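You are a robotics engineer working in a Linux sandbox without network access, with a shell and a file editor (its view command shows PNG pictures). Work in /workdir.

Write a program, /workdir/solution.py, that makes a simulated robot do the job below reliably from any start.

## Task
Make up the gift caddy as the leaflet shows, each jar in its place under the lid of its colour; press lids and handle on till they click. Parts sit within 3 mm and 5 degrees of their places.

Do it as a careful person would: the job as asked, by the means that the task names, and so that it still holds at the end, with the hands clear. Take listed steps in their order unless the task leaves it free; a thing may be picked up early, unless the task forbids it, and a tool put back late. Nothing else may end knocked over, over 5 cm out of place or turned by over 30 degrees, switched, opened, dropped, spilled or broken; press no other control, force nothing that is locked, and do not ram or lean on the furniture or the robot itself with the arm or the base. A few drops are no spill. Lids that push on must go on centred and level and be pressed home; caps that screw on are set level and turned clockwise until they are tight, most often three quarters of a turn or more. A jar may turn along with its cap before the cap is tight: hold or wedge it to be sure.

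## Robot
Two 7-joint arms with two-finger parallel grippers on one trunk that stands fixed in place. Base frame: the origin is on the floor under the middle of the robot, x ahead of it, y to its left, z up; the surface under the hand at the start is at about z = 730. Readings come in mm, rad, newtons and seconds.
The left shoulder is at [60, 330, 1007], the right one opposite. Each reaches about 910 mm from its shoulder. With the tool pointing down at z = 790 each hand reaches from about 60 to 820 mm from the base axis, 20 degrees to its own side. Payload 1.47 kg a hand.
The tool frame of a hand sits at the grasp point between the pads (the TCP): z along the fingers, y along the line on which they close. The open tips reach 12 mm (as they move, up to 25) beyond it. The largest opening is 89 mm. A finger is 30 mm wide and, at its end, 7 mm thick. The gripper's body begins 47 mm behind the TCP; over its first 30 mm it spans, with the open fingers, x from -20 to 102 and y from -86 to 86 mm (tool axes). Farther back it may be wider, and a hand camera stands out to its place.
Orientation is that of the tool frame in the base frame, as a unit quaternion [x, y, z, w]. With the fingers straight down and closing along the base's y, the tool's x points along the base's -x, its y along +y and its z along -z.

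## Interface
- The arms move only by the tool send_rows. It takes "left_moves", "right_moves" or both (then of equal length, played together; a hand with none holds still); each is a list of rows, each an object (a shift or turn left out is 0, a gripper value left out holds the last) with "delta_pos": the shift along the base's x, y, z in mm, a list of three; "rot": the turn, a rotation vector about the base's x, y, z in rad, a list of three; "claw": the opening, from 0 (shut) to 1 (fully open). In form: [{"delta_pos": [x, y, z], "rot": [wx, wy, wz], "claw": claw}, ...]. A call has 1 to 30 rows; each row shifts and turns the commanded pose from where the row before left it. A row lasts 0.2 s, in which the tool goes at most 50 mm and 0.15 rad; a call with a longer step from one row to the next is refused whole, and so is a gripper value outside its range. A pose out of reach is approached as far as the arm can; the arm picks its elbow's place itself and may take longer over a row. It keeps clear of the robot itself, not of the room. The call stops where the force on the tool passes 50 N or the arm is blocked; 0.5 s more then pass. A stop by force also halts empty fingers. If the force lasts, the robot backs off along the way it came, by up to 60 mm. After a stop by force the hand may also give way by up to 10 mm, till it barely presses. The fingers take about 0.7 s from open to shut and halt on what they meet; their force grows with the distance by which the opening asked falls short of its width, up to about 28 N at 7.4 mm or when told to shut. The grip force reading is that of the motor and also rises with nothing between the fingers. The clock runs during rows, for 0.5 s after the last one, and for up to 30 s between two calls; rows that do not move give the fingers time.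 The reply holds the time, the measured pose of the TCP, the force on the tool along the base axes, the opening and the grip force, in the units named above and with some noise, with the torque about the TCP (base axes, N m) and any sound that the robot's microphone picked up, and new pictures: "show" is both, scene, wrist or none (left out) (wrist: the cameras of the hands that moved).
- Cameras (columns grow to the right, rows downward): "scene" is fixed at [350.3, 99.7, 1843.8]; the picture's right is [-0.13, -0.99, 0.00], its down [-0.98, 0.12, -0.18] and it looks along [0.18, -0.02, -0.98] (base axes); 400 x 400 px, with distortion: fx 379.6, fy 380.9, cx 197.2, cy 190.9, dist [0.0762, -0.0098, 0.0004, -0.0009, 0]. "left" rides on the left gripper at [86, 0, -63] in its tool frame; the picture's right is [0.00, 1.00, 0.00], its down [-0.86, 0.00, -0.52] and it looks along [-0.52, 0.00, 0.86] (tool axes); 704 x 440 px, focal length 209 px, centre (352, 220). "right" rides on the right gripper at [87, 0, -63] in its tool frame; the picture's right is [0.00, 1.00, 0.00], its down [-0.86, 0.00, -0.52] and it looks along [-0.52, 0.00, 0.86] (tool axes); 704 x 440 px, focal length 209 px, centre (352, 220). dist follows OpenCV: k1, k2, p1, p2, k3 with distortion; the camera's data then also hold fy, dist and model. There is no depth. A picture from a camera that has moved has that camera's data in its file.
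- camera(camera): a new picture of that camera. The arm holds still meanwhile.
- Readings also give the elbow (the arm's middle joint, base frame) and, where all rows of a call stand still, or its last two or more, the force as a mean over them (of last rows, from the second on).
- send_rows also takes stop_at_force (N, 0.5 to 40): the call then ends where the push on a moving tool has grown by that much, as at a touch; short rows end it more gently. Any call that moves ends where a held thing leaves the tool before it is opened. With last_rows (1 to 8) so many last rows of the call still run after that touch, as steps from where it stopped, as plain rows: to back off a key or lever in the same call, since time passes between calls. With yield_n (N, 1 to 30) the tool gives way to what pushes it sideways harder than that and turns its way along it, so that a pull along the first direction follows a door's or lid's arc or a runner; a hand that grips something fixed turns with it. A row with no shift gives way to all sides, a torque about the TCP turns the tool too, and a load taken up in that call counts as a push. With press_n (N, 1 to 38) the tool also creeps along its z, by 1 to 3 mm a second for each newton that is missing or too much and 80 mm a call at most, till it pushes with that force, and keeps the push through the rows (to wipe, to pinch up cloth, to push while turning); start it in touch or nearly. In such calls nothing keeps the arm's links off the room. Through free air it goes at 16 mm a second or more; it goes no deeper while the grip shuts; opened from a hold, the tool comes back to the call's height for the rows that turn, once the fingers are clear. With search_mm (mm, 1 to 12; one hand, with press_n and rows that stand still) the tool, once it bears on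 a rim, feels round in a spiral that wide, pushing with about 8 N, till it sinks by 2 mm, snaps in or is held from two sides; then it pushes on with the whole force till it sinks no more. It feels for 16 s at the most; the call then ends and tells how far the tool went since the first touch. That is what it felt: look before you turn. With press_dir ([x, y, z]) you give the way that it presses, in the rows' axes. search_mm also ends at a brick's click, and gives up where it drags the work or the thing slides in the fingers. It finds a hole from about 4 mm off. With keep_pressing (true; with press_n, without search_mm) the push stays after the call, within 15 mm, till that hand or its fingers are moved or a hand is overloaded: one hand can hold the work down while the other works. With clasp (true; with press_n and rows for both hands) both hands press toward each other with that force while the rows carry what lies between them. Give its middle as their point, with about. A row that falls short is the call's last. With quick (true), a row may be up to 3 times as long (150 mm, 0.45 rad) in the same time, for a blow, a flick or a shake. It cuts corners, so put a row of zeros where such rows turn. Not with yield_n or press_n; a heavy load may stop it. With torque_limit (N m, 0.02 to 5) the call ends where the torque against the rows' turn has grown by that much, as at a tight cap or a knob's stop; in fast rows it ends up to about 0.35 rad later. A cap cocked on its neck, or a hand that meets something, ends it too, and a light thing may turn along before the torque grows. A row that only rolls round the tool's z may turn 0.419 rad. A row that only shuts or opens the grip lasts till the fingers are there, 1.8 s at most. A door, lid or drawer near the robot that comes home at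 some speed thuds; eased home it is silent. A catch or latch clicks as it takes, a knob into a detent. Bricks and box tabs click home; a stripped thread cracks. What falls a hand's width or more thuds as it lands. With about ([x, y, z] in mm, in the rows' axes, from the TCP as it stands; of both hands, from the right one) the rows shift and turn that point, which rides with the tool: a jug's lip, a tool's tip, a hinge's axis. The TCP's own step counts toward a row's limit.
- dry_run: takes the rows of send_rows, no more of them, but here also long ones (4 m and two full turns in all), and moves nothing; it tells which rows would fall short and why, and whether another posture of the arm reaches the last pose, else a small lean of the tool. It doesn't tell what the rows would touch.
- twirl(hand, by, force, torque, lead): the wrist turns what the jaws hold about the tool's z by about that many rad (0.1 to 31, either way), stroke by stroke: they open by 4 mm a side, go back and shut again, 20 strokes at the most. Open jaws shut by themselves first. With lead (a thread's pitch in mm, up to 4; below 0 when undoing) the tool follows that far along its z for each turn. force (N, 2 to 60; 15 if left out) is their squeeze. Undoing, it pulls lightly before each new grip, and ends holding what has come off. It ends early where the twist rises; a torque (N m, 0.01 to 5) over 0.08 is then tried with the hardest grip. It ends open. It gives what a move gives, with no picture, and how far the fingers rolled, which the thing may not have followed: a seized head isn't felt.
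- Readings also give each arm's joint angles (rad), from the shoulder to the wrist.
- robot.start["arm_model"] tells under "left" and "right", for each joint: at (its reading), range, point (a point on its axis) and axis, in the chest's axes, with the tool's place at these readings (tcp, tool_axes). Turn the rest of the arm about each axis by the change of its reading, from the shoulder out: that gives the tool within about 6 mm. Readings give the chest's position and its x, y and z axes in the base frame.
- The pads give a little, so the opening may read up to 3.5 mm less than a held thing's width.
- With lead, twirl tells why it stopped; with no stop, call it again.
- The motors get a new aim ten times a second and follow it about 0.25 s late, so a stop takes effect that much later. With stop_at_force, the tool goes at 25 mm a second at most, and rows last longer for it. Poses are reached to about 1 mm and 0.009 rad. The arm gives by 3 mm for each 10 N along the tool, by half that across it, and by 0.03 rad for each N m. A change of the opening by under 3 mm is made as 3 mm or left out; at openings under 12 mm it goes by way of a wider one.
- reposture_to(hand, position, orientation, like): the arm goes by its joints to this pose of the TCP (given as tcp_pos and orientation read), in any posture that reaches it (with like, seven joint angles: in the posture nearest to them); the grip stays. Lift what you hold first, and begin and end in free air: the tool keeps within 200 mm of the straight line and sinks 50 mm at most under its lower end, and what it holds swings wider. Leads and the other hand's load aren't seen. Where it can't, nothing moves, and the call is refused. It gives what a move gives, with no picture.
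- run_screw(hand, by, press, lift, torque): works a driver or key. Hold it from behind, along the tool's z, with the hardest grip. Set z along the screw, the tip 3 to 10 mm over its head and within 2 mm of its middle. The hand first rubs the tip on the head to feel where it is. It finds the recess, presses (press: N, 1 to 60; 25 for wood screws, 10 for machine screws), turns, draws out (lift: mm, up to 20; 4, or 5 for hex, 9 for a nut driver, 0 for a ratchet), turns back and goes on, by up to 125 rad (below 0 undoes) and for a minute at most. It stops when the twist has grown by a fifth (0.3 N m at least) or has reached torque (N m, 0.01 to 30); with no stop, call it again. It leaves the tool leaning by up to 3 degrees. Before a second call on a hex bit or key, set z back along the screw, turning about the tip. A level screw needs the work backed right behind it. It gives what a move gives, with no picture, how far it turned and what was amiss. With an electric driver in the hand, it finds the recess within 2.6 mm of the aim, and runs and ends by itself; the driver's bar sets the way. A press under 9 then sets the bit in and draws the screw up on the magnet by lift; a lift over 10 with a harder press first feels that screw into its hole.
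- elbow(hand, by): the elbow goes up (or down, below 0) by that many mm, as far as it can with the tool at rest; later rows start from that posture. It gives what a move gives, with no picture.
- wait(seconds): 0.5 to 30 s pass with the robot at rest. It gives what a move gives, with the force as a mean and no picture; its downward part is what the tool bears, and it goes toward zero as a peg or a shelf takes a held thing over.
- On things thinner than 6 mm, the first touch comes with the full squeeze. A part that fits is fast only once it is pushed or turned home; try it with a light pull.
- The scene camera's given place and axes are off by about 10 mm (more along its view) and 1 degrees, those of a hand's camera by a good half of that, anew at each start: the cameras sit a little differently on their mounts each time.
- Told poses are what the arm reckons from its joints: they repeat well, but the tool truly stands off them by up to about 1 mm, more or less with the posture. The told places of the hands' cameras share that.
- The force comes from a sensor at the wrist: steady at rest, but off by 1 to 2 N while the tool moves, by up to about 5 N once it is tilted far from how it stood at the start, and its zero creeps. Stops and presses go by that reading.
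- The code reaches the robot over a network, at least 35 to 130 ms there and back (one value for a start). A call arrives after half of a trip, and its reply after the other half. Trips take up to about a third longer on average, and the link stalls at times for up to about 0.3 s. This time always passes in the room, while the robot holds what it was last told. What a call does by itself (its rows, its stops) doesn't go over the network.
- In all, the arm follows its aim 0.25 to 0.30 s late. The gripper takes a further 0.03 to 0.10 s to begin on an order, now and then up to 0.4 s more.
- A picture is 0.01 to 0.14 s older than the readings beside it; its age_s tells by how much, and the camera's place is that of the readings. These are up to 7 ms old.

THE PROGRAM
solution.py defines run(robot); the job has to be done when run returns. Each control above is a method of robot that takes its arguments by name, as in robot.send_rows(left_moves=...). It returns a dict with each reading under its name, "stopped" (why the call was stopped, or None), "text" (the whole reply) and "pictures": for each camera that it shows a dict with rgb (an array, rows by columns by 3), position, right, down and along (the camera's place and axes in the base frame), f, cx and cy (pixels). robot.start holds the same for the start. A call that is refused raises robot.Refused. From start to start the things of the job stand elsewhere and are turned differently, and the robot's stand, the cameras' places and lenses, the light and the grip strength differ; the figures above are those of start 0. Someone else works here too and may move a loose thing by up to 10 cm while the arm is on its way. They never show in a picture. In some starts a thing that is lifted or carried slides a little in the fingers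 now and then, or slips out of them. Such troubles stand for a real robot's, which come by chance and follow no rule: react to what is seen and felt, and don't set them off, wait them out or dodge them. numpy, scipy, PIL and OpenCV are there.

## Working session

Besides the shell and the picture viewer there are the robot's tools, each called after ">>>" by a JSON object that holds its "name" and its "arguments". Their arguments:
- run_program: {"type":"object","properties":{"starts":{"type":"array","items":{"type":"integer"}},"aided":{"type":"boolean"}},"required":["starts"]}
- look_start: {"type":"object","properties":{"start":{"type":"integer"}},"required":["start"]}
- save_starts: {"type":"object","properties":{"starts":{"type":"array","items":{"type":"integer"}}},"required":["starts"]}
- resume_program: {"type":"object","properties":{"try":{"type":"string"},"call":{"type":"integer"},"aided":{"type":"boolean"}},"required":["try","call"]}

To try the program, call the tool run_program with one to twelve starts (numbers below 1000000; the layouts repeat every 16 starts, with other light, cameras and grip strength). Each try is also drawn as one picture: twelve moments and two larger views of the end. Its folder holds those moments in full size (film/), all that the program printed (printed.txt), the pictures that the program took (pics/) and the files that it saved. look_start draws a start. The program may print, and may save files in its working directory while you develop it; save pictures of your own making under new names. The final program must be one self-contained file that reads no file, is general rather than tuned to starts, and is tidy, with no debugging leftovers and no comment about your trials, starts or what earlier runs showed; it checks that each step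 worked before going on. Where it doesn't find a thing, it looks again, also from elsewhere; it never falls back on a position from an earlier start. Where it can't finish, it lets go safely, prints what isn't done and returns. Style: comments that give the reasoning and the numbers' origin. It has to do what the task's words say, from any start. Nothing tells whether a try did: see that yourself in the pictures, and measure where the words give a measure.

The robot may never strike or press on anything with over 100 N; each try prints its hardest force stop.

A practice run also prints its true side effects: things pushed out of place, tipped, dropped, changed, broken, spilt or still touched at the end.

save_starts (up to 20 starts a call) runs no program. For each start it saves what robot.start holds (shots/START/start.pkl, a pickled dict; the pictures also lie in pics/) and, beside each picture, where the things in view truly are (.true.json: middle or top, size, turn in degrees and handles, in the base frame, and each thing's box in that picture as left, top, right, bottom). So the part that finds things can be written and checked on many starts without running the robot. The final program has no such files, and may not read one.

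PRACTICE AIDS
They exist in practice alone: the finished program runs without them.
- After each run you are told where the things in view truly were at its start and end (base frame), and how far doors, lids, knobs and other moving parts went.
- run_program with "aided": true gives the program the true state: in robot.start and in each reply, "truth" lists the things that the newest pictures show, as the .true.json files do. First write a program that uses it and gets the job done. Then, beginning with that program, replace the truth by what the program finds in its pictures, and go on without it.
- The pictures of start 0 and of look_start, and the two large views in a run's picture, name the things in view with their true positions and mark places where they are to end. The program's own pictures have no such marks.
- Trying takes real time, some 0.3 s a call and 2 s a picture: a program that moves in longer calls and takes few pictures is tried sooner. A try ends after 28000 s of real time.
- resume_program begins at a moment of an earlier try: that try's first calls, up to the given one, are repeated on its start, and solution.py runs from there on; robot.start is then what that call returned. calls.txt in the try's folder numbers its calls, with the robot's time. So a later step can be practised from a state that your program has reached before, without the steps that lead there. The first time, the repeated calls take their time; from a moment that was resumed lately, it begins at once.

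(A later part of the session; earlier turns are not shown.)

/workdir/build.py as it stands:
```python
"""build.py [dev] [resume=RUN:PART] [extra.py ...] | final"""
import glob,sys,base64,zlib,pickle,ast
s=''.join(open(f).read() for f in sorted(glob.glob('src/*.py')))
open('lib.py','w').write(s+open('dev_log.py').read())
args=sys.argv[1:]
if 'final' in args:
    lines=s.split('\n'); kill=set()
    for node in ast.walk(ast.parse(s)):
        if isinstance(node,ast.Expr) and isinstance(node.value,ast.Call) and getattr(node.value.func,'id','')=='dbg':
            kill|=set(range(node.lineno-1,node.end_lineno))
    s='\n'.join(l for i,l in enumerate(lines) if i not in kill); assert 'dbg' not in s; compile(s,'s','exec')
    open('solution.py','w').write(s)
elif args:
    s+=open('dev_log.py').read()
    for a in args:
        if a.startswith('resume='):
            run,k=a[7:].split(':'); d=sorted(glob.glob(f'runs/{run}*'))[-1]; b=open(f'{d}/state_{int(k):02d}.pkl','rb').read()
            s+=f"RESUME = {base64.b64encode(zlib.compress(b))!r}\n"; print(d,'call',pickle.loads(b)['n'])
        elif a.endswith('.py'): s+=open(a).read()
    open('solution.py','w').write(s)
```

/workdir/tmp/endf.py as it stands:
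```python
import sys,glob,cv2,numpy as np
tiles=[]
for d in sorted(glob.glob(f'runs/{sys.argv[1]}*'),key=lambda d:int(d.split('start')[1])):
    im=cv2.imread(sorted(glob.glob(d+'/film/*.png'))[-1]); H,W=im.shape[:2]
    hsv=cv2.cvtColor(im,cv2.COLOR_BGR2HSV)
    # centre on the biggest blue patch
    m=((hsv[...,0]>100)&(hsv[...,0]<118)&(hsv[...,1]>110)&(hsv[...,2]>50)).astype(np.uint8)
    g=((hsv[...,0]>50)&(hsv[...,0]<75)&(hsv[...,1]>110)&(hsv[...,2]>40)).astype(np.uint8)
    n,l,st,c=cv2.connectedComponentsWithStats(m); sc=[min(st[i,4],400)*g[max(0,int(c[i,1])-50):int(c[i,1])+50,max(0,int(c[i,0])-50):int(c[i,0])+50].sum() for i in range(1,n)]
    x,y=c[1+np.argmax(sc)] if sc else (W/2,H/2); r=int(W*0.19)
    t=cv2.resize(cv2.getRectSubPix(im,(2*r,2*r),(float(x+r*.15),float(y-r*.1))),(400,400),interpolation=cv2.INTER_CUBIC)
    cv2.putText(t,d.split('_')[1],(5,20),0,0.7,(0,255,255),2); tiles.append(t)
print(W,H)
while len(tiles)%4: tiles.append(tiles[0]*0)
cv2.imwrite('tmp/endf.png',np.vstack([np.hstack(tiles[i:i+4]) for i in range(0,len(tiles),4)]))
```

>>> {"name": "run_program", "arguments": {"starts": [161,167,108,113,171,172,173,174,175,176,177,178]}}

```text
start 161: the program ran to its end; ended at 734 s after 409 calls; force stops 0; side effects: none; picture: runs/064_start161/film.png
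truly, at the start (base frame, mm): gift caddy middle [732.0, 98.0, 753.0], turned -100.0 degrees; long divider middle [590.0, 80.0, 754.0], turned -90.0 degrees; short divider middle [510.0, 80.0, 754.0], turned -90.0 degrees; short divider middle [550.0, 80.0, 754.0], turned -90.0 degrees; red cracker jar middle [879.0, 427.0, 765.0], turned 43.0 degrees; yellow cracker jar middle [732.0, 437.0, 765.0], turned -165.0 degrees; green cracker jar middle [565.0, 259.0, 765.0], turned -34.0 degrees; pink cracker jar middle [427.0, 251.0, 765.0], turned 176.0 degrees; blue cracker jar middle [623.0, 368.0, 765.0], turned 138.0 degrees; orange cracker jar middle [523.0, 385.0, 765.0], turned -31.0 degrees; gift card middle [810.0, 325.0, 768.0], turned -90.0 degrees; red jar lid middle [464.0, -176.0, 737.0], turned -158.0 degrees; yellow jar lid middle [583.0, -216.0, 737.0], turned 41.0 degrees; green jar lid middle [423.0, 170.0, 737.0], turned -13.0 degrees; pink jar lid middle [442.0, 78.0, 737.0], turned -85.0 degrees; blue jar lid middle [622.0, -111.0, 737.0], turned 149.0 degrees
truly, at the end (base frame, mm): gift caddy middle [728.0, 102.0, 753.0], turned -100.0 degrees; long divider middle [732.0, 101.0, 756.0], turned -100.0 degrees; short divider middle [725.0, 66.0, 756.0], turned -9.0 degrees; short divider middle [738.0, 136.0, 756.0], turned -10.0 degrees; red cracker jar middle [781.0, 167.0, 771.0], turned 13.0 degrees; yellow cracker jar middle [768.0, 96.0, 771.0], turned 120.0 degrees; green cracker jar middle [756.0, 25.0, 771.0], turned -49.0 degrees; pink cracker jar middle [709.0, 180.0, 771.0], turned 176.0 degrees; blue cracker jar middle [697.0, 107.0, 771.0], turned 174.0 degrees; orange cracker jar middle [684.0, 37.0, 771.0], turned -75.0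 degrees; gift card middle [655.0, 115.0, 768.0], turned -99.0 degrees; red jar lid middle [781.0, 167.0, 803.0], turned -129.0 degrees; yellow jar lid middle [768.0, 96.0, 803.0], turned 41.0 degrees; green jar lid middle [756.0, 25.0, 803.0], turned -28.0 degrees; pink jar lid middle [709.0, 180.0, 803.0], turned -70.0 degrees; blue jar lid middle [697.0, 107.0, 803.0], turned 148.0 degrees
409 t734 cpu 56

start 167: the program ran to its end; ended at 816 s after 415 calls; force stops 0; side effects: none; picture: runs/064_start167/film.png
truly, at the start (base frame, mm): gift caddy middle [700.0, 83.0, 753.0], turned -96.0 degrees; long divider middle [590.0, 80.0, 754.0], turned -90.0 degrees; short divider middle [510.0, 80.0, 754.0], turned -90.0 degrees; short divider middle [550.0, 80.0, 754.0], turned -90.0 degrees; red cracker jar middle [864.0, 458.0, 765.0], turned 160.0 degrees; yellow cracker jar middle [541.0, 260.0, 765.0], turned -174.0 degrees; green cracker jar middle [680.0, 339.0, 765.0], turned -125.0 degrees; pink cracker jar middle [400.0, 126.0, 765.0], turned 169.0 degrees; blue cracker jar middle [571.0, 351.0, 765.0], turned -151.0 degrees; orange cracker jar middle [454.0, 290.0, 765.0], turned 171.0 degrees; gift card middle [810.0, 325.0, 768.0], turned -90.0 degrees; red jar lid middle [399.0, -79.0, 737.0], turned -95.0 degrees; yellow jar lid middle [457.0, -198.0, 737.0], turned 22.0 degrees; green jar lid middle [505.0, -98.0, 737.0], turned 51.0 degrees; pink jar lid middle [806.0, -129.0, 737.0], turned 115.0 degrees; blue jar lid middle [716.0, -106.0, 737.0], turned -94.0 degrees
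truly, at the end (base frame, mm): gift caddy middle [696.0, 88.0, 753.0], turned -95.0 degrees; long divider middle [700.0, 87.0, 756.0], turned -95.0 degrees; short divider middle [697.0, 52.0, 756.0], turned -5.0 degrees; short divider middle [704.0, 123.0, 756.0], turned -5.0 degrees; red cracker jar middle [742.0, 156.0, 771.0], turned 128.0 degrees; yellow cracker jar middle [736.0, 83.0, 771.0], turned 155.0 degrees; green cracker jar middle [730.0, 12.0, 771.0], turned -169.0 degrees; pink cracker jar middle [672.0, 163.0, 771.0], turned -177.0 degrees; blue cracker jar middle [665.0, 93.0, 771.0], turned 165.0 degrees; orange cracker jar middle [657.0, 19.0, 771.0], turned 141.0 degrees; gift card middle [622.0, 93.0, 768.0], turned -95.0 degrees; red jar lid middle [742.0, 156.0, 803.0], turned -66.0 degrees; yellow jar lid middle [736.0, 83.0, 803.0], turned 27.0 degrees; green jar lid middle [730.0, 12.0, 803.0], turned 51.0 degrees; pink jar lid middle [672.0, 163.0, 803.0], turned 145.0 degrees; blue jar lid middle [665.0, 93.0, 803.0], turned -94.0 degrees
Trying again: the first short divider slipped out of the fingers.
415 t816 cpu 100

start 108: the program ran to its end; ended at 877 s after 450 calls; force stops 0; side effects: none; picture: runs/064_start108/film.png
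truly, at the start (base frame, mm): gift caddy middle [733.0, 85.0, 753.0], turned -96.0 degrees; long divider middle [590.0, 80.0, 754.0], turned -90.0 degrees; short divider middle [510.0, 80.0, 754.0], turned -90.0 degrees; short divider middle [550.0, 80.0, 754.0], turned -90.0 degrees; red cracker jar middle [712.0, 303.0, 765.0], turned -167.0 degrees; yellow cracker jar middle [450.0, 312.0, 765.0], turned -145.0 degrees; green cracker jar middle [784.0, 411.0, 765.0], turned 126.0 degrees; pink cracker jar middle [530.0, 210.0, 765.0], turned 67.0 degrees; blue cracker jar middle [574.0, 298.0, 765.0], turned -85.0 degrees; orange cracker jar middle [621.0, 405.0, 765.0], turned -119.0 degrees; gift card middle [810.0, 325.0, 768.0], turned -90.0 degrees; red jar lid middle [372.0, 31.0, 737.0], turned 52.0 degrees; yellow jar lid middle [737.0, -133.0, 737.0], turned 112.0 degrees; green jar lid middle [563.0, -89.0, 737.0], turned -108.0 degrees; pink jar lid middle [433.0, -116.0, 737.0], turned -53.0 degrees; blue jar lid middle [645.0, -146.0, 737.0], turned -91.0 degrees
truly, at the end (base frame, mm): gift caddy middle [721.0, 90.0, 753.0], turned -94.0 degrees; long divider middle [725.0, 90.0, 756.0], turned -94.0 degrees; short divider middle [723.0, 54.0, 756.0], turned -4.0 degrees; short divider middle [728.0, 126.0, 756.0], turned -4.0 degrees; red cracker jar middle [766.0, 159.0, 771.0], turned 178.0 degrees; yellow cracker jar middle [761.0, 88.0, 771.0], turned -176.0 degrees; green cracker jar middle [758.0, 16.0, 771.0], turned 96.0 degrees; pink cracker jar middle [694.0, 163.0, 771.0], turned 67.0 degrees; blue cracker jar middle [690.0, 92.0, 771.0], turned -130.0 degrees; orange cracker jar middle [685.0, 20.0, 771.0], turned -134.0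 degrees; gift card middle [647.0, 94.0, 768.0], turned -94.0 degrees; red jar lid middle [766.0, 159.0, 803.0], turned 83.0 degrees; yellow jar lid middle [761.0, 88.0, 803.0], turned 142.0 degrees; green jar lid middle [758.0, 16.0, 803.0], turned -93.0 degrees; pink jar lid middle [694.0, 163.0, 803.0], turned -53.0 degrees; blue jar lid middle [690.0, 92.0, 803.0], turned -92.0 degrees
Trying again: the first short divider doesn't go into its slot.
Trying again: the first short divider doesn't go into its slot.
Trying again: the first short divider doesn't go into its slot.
Trying again: the first short divider doesn't go into its slot.
450 t877 cpu 71

start 113: the program ran to its end; ended at 1125 s after 523 calls; force stops 0; side effects: none; picture: runs/064_start113/film.png
truly, at the start (base frame, mm): gift caddy middle [732.0, 98.0, 753.0], turned -100.0 degrees; long divider middle [590.0, 80.0, 754.0], turned -90.0 degrees; short divider middle [510.0, 80.0, 754.0], turned -90.0 degrees; short divider middle [550.0, 80.0, 754.0], turned -90.0 degrees; red cracker jar middle [879.0, 427.0, 765.0], turned 43.0 degrees; yellow cracker jar middle [732.0, 437.0, 765.0], turned -165.0 degrees; green cracker jar middle [565.0, 259.0, 765.0], turned -34.0 degrees; pink cracker jar middle [427.0, 251.0, 765.0], turned 176.0 degrees; blue cracker jar middle [623.0, 368.0, 765.0], turned 138.0 degrees; orange cracker jar middle [523.0, 385.0, 765.0], turned -31.0 degrees; gift card middle [810.0, 325.0, 768.0], turned -90.0 degrees; red jar lid middle [464.0, -176.0, 737.0], turned -158.0 degrees; yellow jar lid middle [583.0, -216.0, 737.0], turned 41.0 degrees; green jar lid middle [423.0, 170.0, 737.0], turned -13.0 degrees; pink jar lid middle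 [442.0, 78.0, 737.0], turned -85.0 degrees; blue jar lid middle [622.0, -111.0, 737.0], turned 149.0 degrees
truly, at the end (base frame, mm): gift caddy middle [727.0, 99.0, 753.0], turned -100.0 degrees; long divider middle [732.0, 97.0, 756.0], turned -100.0 degrees; short divider middle [726.0, 62.0, 756.0], turned -9.0 degrees; short divider middle [738.0, 133.0, 756.0], turned -10.0 degrees; red cracker jar middle [779.0, 163.0, 771.0], turned 28.0 degrees; yellow cracker jar middle [767.0, 92.0, 771.0], turned 135.0 degrees; green cracker jar middle [756.0, 22.0, 771.0], turned -48.0 degrees; pink cracker jar middle [707.0, 174.0, 771.0], turned 176.0 degrees; blue cracker jar middle [696.0, 104.0, 771.0], turned 93.0 degrees; orange cracker jar middle [684.0, 33.0, 771.0], turned -91.0 degrees; gift card middle [654.0, 111.0, 768.0], turned -100.0 degrees; red jar lid middle [779.0, 163.0, 803.0], turned -128.0 degrees; yellow jar lid middle [767.0, 92.0, 803.0], turned 41.0 degrees; green jar lid middle [756.0, 22.0, 803.0], turned -28.0 degrees; pink jar lid middle [707.0, 174.0, 803.0], turned -70.0 degrees; blue jar lid middle [696.0, 104.0, 803.0], turned 149.0 degrees
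Trying again: the red jar has been moved.
Trying again: the red jar has been moved.
Trying again: the orange jar has been moved.
Trying again: the orange jar has been moved.
Trying again: the handle doesn't go into its sockets.
523 t1125 cpu 190

start 171: the program ran to its end; ended at 832 s after 449 calls; force stops 0; side effects: none; picture: runs/064_start171/film.png
truly, at the start (base frame, mm): gift caddy middle [725.0, 120.0, 753.0], turned -80.0 degrees; long divider middle [590.0, 130.0, 754.0], turned -90.0 degrees; short divider middle [510.0, 130.0, 754.0], turned -90.0 degrees; short divider middle [550.0, 130.0, 754.0], turned -90.0 degrees; red cracker jar middle [553.0, 287.0, 765.0], turned 68.0 degrees; yellow cracker jar middle [423.0, 244.0, 765.0], turned 3.0 degrees; green cracker jar middle [787.0, 517.0, 765.0], turned 150.0 degrees; pink cracker jar middle [604.0, 466.0, 765.0], turned 106.0 degrees; blue cracker jar middle [562.0, 382.0, 765.0], turned -111.0 degrees; orange cracker jar middle [382.0, 350.0, 765.0], turned -29.0 degrees; gift card middle [810.0, 375.0, 768.0], turned -90.0 degrees; red jar lid middle [561.0, -161.0, 737.0], turned -93.0 degrees; yellow jar lid middle [564.0, -70.0, 737.0], turned 153.0 degrees; green jar lid middle [378.0, -108.0, 737.0], turned -171.0 degrees; pink jar lid middle [419.0, 106.0, 737.0], turned 166.0 degrees; blue jar lid middle [843.0, -91.0, 737.0], turned 175.0 degrees
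truly, at the end (base frame, mm): gift caddy middle [708.0, 125.0, 753.0], turned -98.0 degrees; long divider middle [712.0, 124.0, 756.0], turned -98.0 degrees; short divider middle [707.0, 89.0, 756.0], turned -8.0 degrees; short divider middle [717.0, 160.0, 756.0], turned -8.0 degrees; red cracker jar middle [757.0, 191.0, 771.0], turned 53.0 degrees; yellow cracker jar middle [748.0, 120.0, 771.0], turned -28.0 degrees; green cracker jar middle [738.0, 48.0, 771.0], turned 135.0 degrees; pink cracker jar middle [685.0, 201.0, 771.0], turned 76.0 degrees; blue cracker jar middle [676.0, 130.0, 771.0], turned -158.0 degrees; orange cracker jar middle [667.0, 59.0, 771.0], turned -75.0 degrees; gift card middle [634.0, 135.0, 768.0], turned -98.0 degrees; red jar lid middle [757.0, 191.0, 803.0], turned -79.0 degrees; yellow jar lid middle [748.0, 120.0, 803.0], turned 138.0 degrees; green jar lid middle [738.0, 48.0, 803.0], turned -168.0 degrees; pink jar lid middle [685.0, 201.0, 803.0], turned 153.0 degrees; blue jar lid middle [676.0, 130.0, 803.0], turned -157.0 degrees
Trying again: the red jar has been moved.
449 t832 cpu 76

start 172: the program ran to its end; ended at 681 s after 371 calls; force stops 0; side effects: none; picture: runs/064_start172/film.png
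truly, at the start (base frame, mm): gift caddy middle [733.0, 85.0, 753.0], turned -96.0 degrees; long divider middle [590.0, 80.0, 754.0], turned -90.0 degrees; short divider middle [510.0, 80.0, 754.0], turned -90.0 degrees; short divider middle [550.0, 80.0, 754.0], turned -90.0 degrees; red cracker jar middle [712.0, 303.0, 765.0], turned -167.0 degrees; yellow cracker jar middle [450.0, 312.0, 765.0], turned -145.0 degrees; green cracker jar middle [784.0, 411.0, 765.0], turned 126.0 degrees; pink cracker jar middle [530.0, 210.0, 765.0], turned 67.0 degrees; blue cracker jar middle [574.0, 298.0, 765.0], turned -85.0 degrees; orange cracker jar middle [621.0, 405.0, 765.0], turned -119.0 degrees; gift card middle [810.0, 325.0, 768.0], turned -90.0 degrees; red jar lid middle [372.0, 31.0, 737.0], turned 52.0 degrees; yellow jar lid middle [737.0, -133.0, 737.0], turned 112.0 degrees; green jar lid middle [563.0, -89.0, 737.0], turned -108.0 degrees; pink jar lid middle [433.0, -116.0, 737.0], turned -53.0 degrees; blue jar lid middle [645.0, -146.0, 737.0], turned -91.0 degrees
truly, at the end (base frame, mm): gift caddy middle [730.0, 88.0, 753.0], turned -96.0 degrees; long divider middle [734.0, 87.0, 756.0], turned -96.0 degrees; short divider middle [731.0, 52.0, 756.0], turned -6.0 degrees; short divider middle [738.0, 123.0, 756.0], turned -6.0 degrees; red cracker jar middle [778.0, 155.0, 771.0], turned 179.0 degrees; yellow cracker jar middle [769.0, 83.0, 771.0], turned -173.0 degrees; green cracker jar middle [764.0, 12.0, 771.0], turned 98.0 degrees; pink cracker jar middle [705.0, 162.0, 771.0], turned 67.0 degrees; blue cracker jar middle [698.0, 90.0, 771.0], turned -130.0 degrees; orange cracker jar middle [690.0, 21.0, 771.0], turned -165.0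 degrees; gift card middle [656.0, 96.0, 768.0], turned -96.0 degrees; red jar lid middle [778.0, 155.0, 803.0], turned 86.0 degrees; yellow jar lid middle [769.0, 83.0, 803.0], turned 128.0 degrees; green jar lid middle [764.0, 12.0, 803.0], turned -107.0 degrees; pink jar lid middle [705.0, 162.0, 803.0], turned -53.0 degrees; blue jar lid middle [698.0, 90.0, 803.0], turned -93.0 degrees
371 t681 cpu 53

start 173: the program ran to its end; ended at 766 s after 388 calls; force stops 0; side effects: none; picture: runs/064_start173/film.png
truly, at the start (base frame, mm): gift caddy middle [738.0, 155.0, 753.0], turned -97.0 degrees; long divider middle [590.0, 130.0, 754.0], turned -90.0 degrees; short divider middle [510.0, 130.0, 754.0], turned -90.0 degrees; short divider middle [550.0, 130.0, 754.0], turned -90.0 degrees; red cracker jar middle [746.0, 390.0, 765.0], turned -150.0 degrees; yellow cracker jar middle [653.0, 508.0, 765.0], turned -56.0 degrees; green cracker jar middle [893.0, 452.0, 765.0], turned 14.0 degrees; pink cracker jar middle [495.0, 448.0, 765.0], turned 44.0 degrees; blue cracker jar middle [658.0, 350.0, 765.0], turned 74.0 degrees; orange cracker jar middle [452.0, 248.0, 765.0], turned -175.0 degrees; gift card middle [810.0, 375.0, 768.0], turned -90.0 degrees; red jar lid middle [717.0, -40.0, 737.0], turned 14.0 degrees; yellow jar lid middle [783.0, -158.0, 737.0], turned 165.0 degrees; green jar lid middle [612.0, -153.0, 737.0], turned -109.0 degrees; pink jar lid middle [386.0, -52.0, 737.0], turned 114.0 degrees; blue jar lid middle [600.0, -311.0, 737.0], turned -88.0 degrees
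truly, at the end (base frame, mm): gift caddy middle [737.0, 157.0, 753.0], turned -97.0 degrees; long divider middle [741.0, 156.0, 756.0], turned -97.0 degrees; short divider middle [737.0, 121.0, 756.0], turned -7.0 degrees; short divider middle [746.0, 191.0, 756.0], turned -7.0 degrees; red cracker jar middle [785.0, 224.0, 771.0], turned -149.0 degrees; yellow cracker jar middle [777.0, 152.0, 771.0], turned -56.0 degrees; green cracker jar middle [767.0, 80.0, 771.0], turned 14.0 degrees; pink cracker jar middle [715.0, 233.0, 771.0], turned 28.0 degrees; blue cracker jar middle [705.0, 161.0, 771.0], turned 30.0 degrees; orange cracker jar middle [696.0, 90.0, 771.0], turned 154.0 degrees; gift card middle [663.0, 166.0, 768.0], turned -97.0 degrees; red jar lid middle [785.0, 224.0, 803.0], turned 14.0 degrees; yellow jar lid middle [777.0, 152.0, 803.0], turned -151.0 degrees; green jar lid middle [767.0, 80.0, 803.0], turned -79.0 degrees; pink jar lid middle [715.0, 233.0, 803.0], turned 112.0 degrees; blue jar lid middle [705.0, 161.0, 803.0], turned 3.0 degrees
388 t766 cpu 59

start 174: the program ran to its end; ended at 740 s after 370 calls; force stops 0; side effects: none; picture: runs/064_start174/film.png
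truly, at the start (base frame, mm): gift caddy middle [733.0, 122.0, 753.0], turned -105.0 degrees; long divider middle [590.0, 80.0, 754.0], turned -90.0 degrees; short divider middle [510.0, 80.0, 754.0], turned -90.0 degrees; short divider middle [550.0, 80.0, 754.0], turned -90.0 degrees; red cracker jar middle [573.0, 292.0, 765.0], turned 87.0 degrees; yellow cracker jar middle [536.0, 431.0, 765.0], turned -161.0 degrees; green cracker jar middle [754.0, 421.0, 765.0], turned 136.0 degrees; pink cracker jar middle [411.0, 224.0, 765.0], turned 113.0 degrees; blue cracker jar middle [656.0, 367.0, 765.0], turned 68.0 degrees; orange cracker jar middle [445.0, 325.0, 765.0], turned 159.0 degrees; gift card middle [810.0, 325.0, 768.0], turned -90.0 degrees; red jar lid middle [396.0, -126.0, 737.0], turned -172.0 degrees; yellow jar lid middle [721.0, -210.0, 737.0], turned -84.0 degrees; green jar lid middle [426.0, 43.0, 737.0], turned 0.0 degrees; pink jar lid middle [781.0, -111.0, 737.0], turned -133.0 degrees; blue jar lid middle [885.0, -198.0, 737.0], turned -55.0 degrees
truly, at the end (base frame, mm): gift caddy middle [730.0, 121.0, 753.0], turned -105.0 degrees; long divider middle [735.0, 120.0, 756.0], turned -105.0 degrees; short divider middle [725.0, 85.0, 756.0], turned -15.0 degrees; short divider middle [744.0, 154.0, 756.0], turned -15.0 degrees; red cracker jar middle [788.0, 179.0, 771.0], turned 73.0 degrees; yellow cracker jar middle [768.0, 110.0, 771.0], turned -147.0 degrees; green cracker jar middle [751.0, 41.0, 771.0], turned 75.0 degrees; pink cracker jar middle [717.0, 199.0, 771.0], turned 113.0 degrees; blue cracker jar middle [700.0, 130.0, 771.0], turned 98.0 degrees; orange cracker jar middle [680.0, 60.0, 771.0], turned 114.0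 degrees; gift card middle [658.0, 139.0, 768.0], turned -105.0 degrees; red jar lid middle [788.0, 179.0, 803.0], turned -142.0 degrees; yellow jar lid middle [768.0, 110.0, 803.0], turned -25.0 degrees; green jar lid middle [751.0, 41.0, 803.0], turned -15.0 degrees; pink jar lid middle [717.0, 199.0, 803.0], turned -103.0 degrees; blue jar lid middle [700.0, 130.0, 803.0], turned -25.0 degrees
370 t740 cpu 53

start 175: the program ran to its end; ended at 741 s after 385 calls; force stops 0; side effects: none; picture: runs/064_start175/film.png
truly, at the start (base frame, mm): gift caddy middle [697.0, 50.0, 753.0], turned -90.0 degrees; long divider middle [590.0, 30.0, 754.0], turned -90.0 degrees; short divider middle [510.0, 30.0, 754.0], turned -90.0 degrees; short divider middle [550.0, 30.0, 754.0], turned -90.0 degrees; red cracker jar middle [725.0, 356.0, 765.0], turned -51.0 degrees; yellow cracker jar middle [590.0, 410.0, 765.0], turned -143.0 degrees; green cracker jar middle [333.0, 291.0, 765.0], turned 134.0 degrees; pink cracker jar middle [397.0, 136.0, 765.0], turned -106.0 degrees; blue cracker jar middle [645.0, 248.0, 765.0], turned 46.0 degrees; orange cracker jar middle [491.0, 215.0, 765.0], turned 22.0 degrees; gift card middle [810.0, 275.0, 768.0], turned -90.0 degrees; red jar lid middle [639.0, -143.0, 737.0], turned 11.0 degrees; yellow jar lid middle [532.0, -262.0, 737.0], turned 164.0 degrees; green jar lid middle [397.0, 38.0, 737.0], turned -62.0 degrees; pink jar lid middle [631.0, -269.0, 737.0], turned 82.0 degrees; blue jar lid middle [775.0, -161.0, 737.0], turned 121.0 degrees
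truly, at the end (base frame, mm): gift caddy middle [694.0, 52.0, 753.0], turned -89.0 degrees; long divider middle [698.0, 52.0, 756.0], turned -89.0 degrees; short divider middle [698.0, 17.0, 756.0], turned 1.0 degrees; short divider middle [697.0, 88.0, 756.0], turned 1.0 degrees; red cracker jar middle [733.0, 125.0, 771.0], turned -67.0 degrees; yellow cracker jar middle [733.0, 53.0, 771.0], turned 157.0 degrees; green cracker jar middle [735.0, -19.0, 771.0], turned -167.0 degrees; pink cracker jar middle [660.0, 124.0, 771.0], turned -91.0 degrees; blue cracker jar middle [663.0, 53.0, 771.0], turned 14.0 degrees; orange cracker jar middle [663.0, -20.0, 771.0], turned 23.0 degrees; gift card middle [619.0, 52.0, 768.0], turned -89.0 degrees; red jar lid middle [733.0, 125.0, 803.0], turned 10.0 degrees; yellow jar lid middle [733.0, 53.0, 803.0], turned -167.0 degrees; green jar lid middle [735.0, -19.0, 803.0], turned -62.0 degrees; pink jar lid middle [660.0, 124.0, 803.0], turned 111.0 degrees; blue jar lid middle [663.0, 53.0, 803.0], turned 149.0 degrees
385 t741 cpu 71

start 176: the program ran to its end; ended at 726 s after 380 calls; force stops 0; side effects: none; picture: runs/064_start176/film.png
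truly, at the start (base frame, mm): gift caddy middle [716.0, 80.0, 753.0], turned -90.0 degrees; long divider middle [590.0, 80.0, 754.0], turned -90.0 degrees; short divider middle [510.0, 80.0, 754.0], turned -90.0 degrees; short divider middle [550.0, 80.0, 754.0], turned -90.0 degrees; red cracker jar middle [742.0, 268.0, 765.0], turned 173.0 degrees; yellow cracker jar middle [538.0, 293.0, 765.0], turned -156.0 degrees; green cracker jar middle [659.0, 391.0, 765.0], turned 43.0 degrees; pink cracker jar middle [633.0, 262.0, 765.0], turned 178.0 degrees; blue cracker jar middle [431.0, 234.0, 765.0], turned -166.0 degrees; orange cracker jar middle [491.0, 425.0, 765.0], turned -156.0 degrees; gift card middle [810.0, 325.0, 768.0], turned -90.0 degrees; red jar lid middle [449.0, -240.0, 737.0], turned -152.0 degrees; yellow jar lid middle [844.0, -209.0, 737.0], turned 31.0 degrees; green jar lid middle [594.0, -104.0, 737.0], turned -96.0 degrees; pink jar lid middle [408.0, -28.0, 737.0], turned 45.0 degrees; blue jar lid middle [723.0, -121.0, 737.0], turned -73.0 degrees
truly, at the end (base frame, mm): gift caddy middle [715.0, 82.0, 753.0], turned -90.0 degrees; long divider middle [719.0, 82.0, 756.0], turned -90.0 degrees; short divider middle [719.0, 46.0, 756.0], turned 0.0 degrees; short divider middle [719.0, 118.0, 756.0], turned 0.0 degrees; red cracker jar middle [755.0, 154.0, 771.0], turned 172.0 degrees; yellow cracker jar middle [755.0, 81.0, 771.0], turned 159.0 degrees; green cracker jar middle [755.0, 11.0, 771.0], turned -2.0 degrees; pink cracker jar middle [683.0, 155.0, 771.0], turned 177.0 degrees; blue cracker jar middle [683.0, 84.0, 771.0], turned 165.0 degrees; orange cracker jar middle [683.0, 11.0, 771.0], turned 143.0 degrees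; gift card middle [640.0, 83.0, 768.0], turned -90.0 degrees; red jar lid middle [755.0, 154.0, 803.0], turned -122.0 degrees; yellow jar lid middle [755.0, 81.0, 803.0], turned 105.0 degrees; green jar lid middle [755.0, 11.0, 803.0], turned -97.0 degrees; pink jar lid middle [683.0, 155.0, 803.0], turned 45.0 degrees; blue jar lid middle [683.0, 84.0, 803.0], turned -42.0 degrees
380 t726 cpu 59

start 177: the program ran to its end; ended at 711 s after 367 calls; force stops 0; side effects: none; picture: runs/064_start177/film.png
truly, at the start (base frame, mm): gift caddy middle [732.0, 98.0, 753.0], turned -100.0 degrees; long divider middle [590.0, 80.0, 754.0], turned -90.0 degrees; short divider middle [510.0, 80.0, 754.0], turned -90.0 degrees; short divider middle [550.0, 80.0, 754.0], turned -90.0 degrees; red cracker jar middle [879.0, 427.0, 765.0], turned 43.0 degrees; yellow cracker jar middle [732.0, 437.0, 765.0], turned -165.0 degrees; green cracker jar middle [565.0, 259.0, 765.0], turned -34.0 degrees; pink cracker jar middle [427.0, 251.0, 765.0], turned 176.0 degrees; blue cracker jar middle [623.0, 368.0, 765.0], turned 138.0 degrees; orange cracker jar middle [523.0, 385.0, 765.0], turned -31.0 degrees; gift card middle [810.0, 325.0, 768.0], turned -90.0 degrees; red jar lid middle [464.0, -176.0, 737.0], turned -158.0 degrees; yellow jar lid middle [583.0, -216.0, 737.0], turned 41.0 degrees; green jar lid middle [423.0, 170.0, 737.0], turned -13.0 degrees; pink jar lid middle [442.0, 78.0, 737.0], turned -85.0 degrees; blue jar lid middle [622.0, -111.0, 737.0], turned 149.0 degrees
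truly, at the end (base frame, mm): gift caddy middle [730.0, 101.0, 753.0], turned -99.0 degrees; long divider middle [734.0, 101.0, 756.0], turned -99.0 degrees; short divider middle [728.0, 65.0, 756.0], turned -9.0 degrees; short divider middle [740.0, 136.0, 756.0], turned -10.0 degrees; red cracker jar middle [782.0, 165.0, 771.0], turned 53.0 degrees; yellow cracker jar middle [769.0, 96.0, 771.0], turned 136.0 degrees; green cracker jar middle [758.0, 25.0, 771.0], turned -48.0 degrees; pink cracker jar middle [710.0, 178.0, 771.0], turned 177.0 degrees; blue cracker jar middle [698.0, 107.0, 771.0], turned 168.0 degrees; orange cracker jar middle [685.0, 35.0, 771.0], turned -91.0 degrees; gift card middle [656.0, 114.0, 768.0], turned -99.0 degrees; red jar lid middle [782.0, 165.0, 803.0], turned -128.0 degrees; yellow jar lid middle [769.0, 96.0, 803.0], turned 56.0 degrees; green jar lid middle [758.0, 25.0, 803.0], turned -27.0 degrees; pink jar lid middle [710.0, 178.0, 803.0], turned -69.0 degrees; blue jar lid middle [698.0, 107.0, 803.0], turned 149.0 degrees
367 t711 cpu 56

start 178: the program ran to its end; ended at 838 s after 429 calls; force stops 0; side effects: none; picture: runs/064_start178/film.png
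truly, at the start (base frame, mm): gift caddy middle [728.0, 65.0, 753.0], turned 77.0 degrees; long divider middle [590.0, 30.0, 754.0], turned -90.0 degrees; short divider middle [510.0, 30.0, 754.0], turned -90.0 degrees; short divider middle [550.0, 30.0, 754.0], turned -90.0 degrees; red cracker jar middle [443.0, 281.0, 765.0], turned 153.0 degrees; yellow cracker jar middle [681.0, 279.0, 765.0], turned 38.0 degrees; green cracker jar middle [388.0, 385.0, 765.0], turned 70.0 degrees; pink cracker jar middle [383.0, 114.0, 765.0], turned 168.0 degrees; blue cracker jar middle [567.0, 217.0, 765.0], turned 82.0 degrees; orange cracker jar middle [567.0, 388.0, 765.0], turned 28.0 degrees; gift card middle [810.0, 275.0, 768.0], turned -90.0 degrees; red jar lid middle [620.0, -411.0, 737.0], turned -90.0 degrees; yellow jar lid middle [348.0, -103.0, 737.0], turned -143.0 degrees; green jar lid middle [724.0, -396.0, 737.0], turned -96.0 degrees; pink jar lid middle [840.0, -275.0, 737.0], turned -7.0 degrees; blue jar lid middle [801.0, -164.0, 737.0], turned 121.0 degrees
truly, at the end (base frame, mm): gift caddy middle [704.0, 72.0, 753.0], turned -98.0 degrees; long divider middle [708.0, 71.0, 756.0], turned -98.0 degrees; short divider middle [703.0, 35.0, 756.0], turned -7.0 degrees; short divider middle [713.0, 106.0, 756.0], turned -8.0 degrees; red cracker jar middle [753.0, 137.0, 771.0], turned 153.0 degrees; yellow cracker jar middle [744.0, 66.0, 771.0], turned 8.0 degrees; green cracker jar middle [734.0, -4.0, 771.0], turned 71.0 degrees; pink cracker jar middle [682.0, 148.0, 771.0], turned -176.0 degrees; blue cracker jar middle [672.0, 76.0, 771.0], turned 51.0 degrees; orange cracker jar middle [662.0, 4.0, 771.0], turned -17.0 degrees;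 gift card middle [628.0, 83.0, 768.0], turned -98.0 degrees; red jar lid middle [753.0, 137.0, 803.0], turned 15.0 degrees; yellow jar lid middle [744.0, 66.0, 803.0], turned -139.0 degrees; green jar lid middle [734.0, -4.0, 803.0], turned 40.0 degrees; pink jar lid middle [682.0, 148.0, 803.0], turned 68.0 degrees; blue jar lid middle [672.0, 76.0, 803.0], turned 135.0 degrees
Trying again: the card slipped out of the fingers.
429 t838 cpu 73
```

```bash
cd /workdir && export PYTHONPATH=.:$PYTHONPATH && cp -r src old/src_064 && python tmp/endf.py 064 && python build.py final && wc solution.py && awk 'length>120' solution.py | wc -l && grep -n "dbg\|DEBUG\|truth" solution.py | head; python tmp/unused.py; ls runs | tail -3
```

```text
640 400
  2470  17517 134248 solution.py
0
default only bow bend 410
default only bow wire 410
default only way_to like 1733
064_start176
064_start177
064_start178
```

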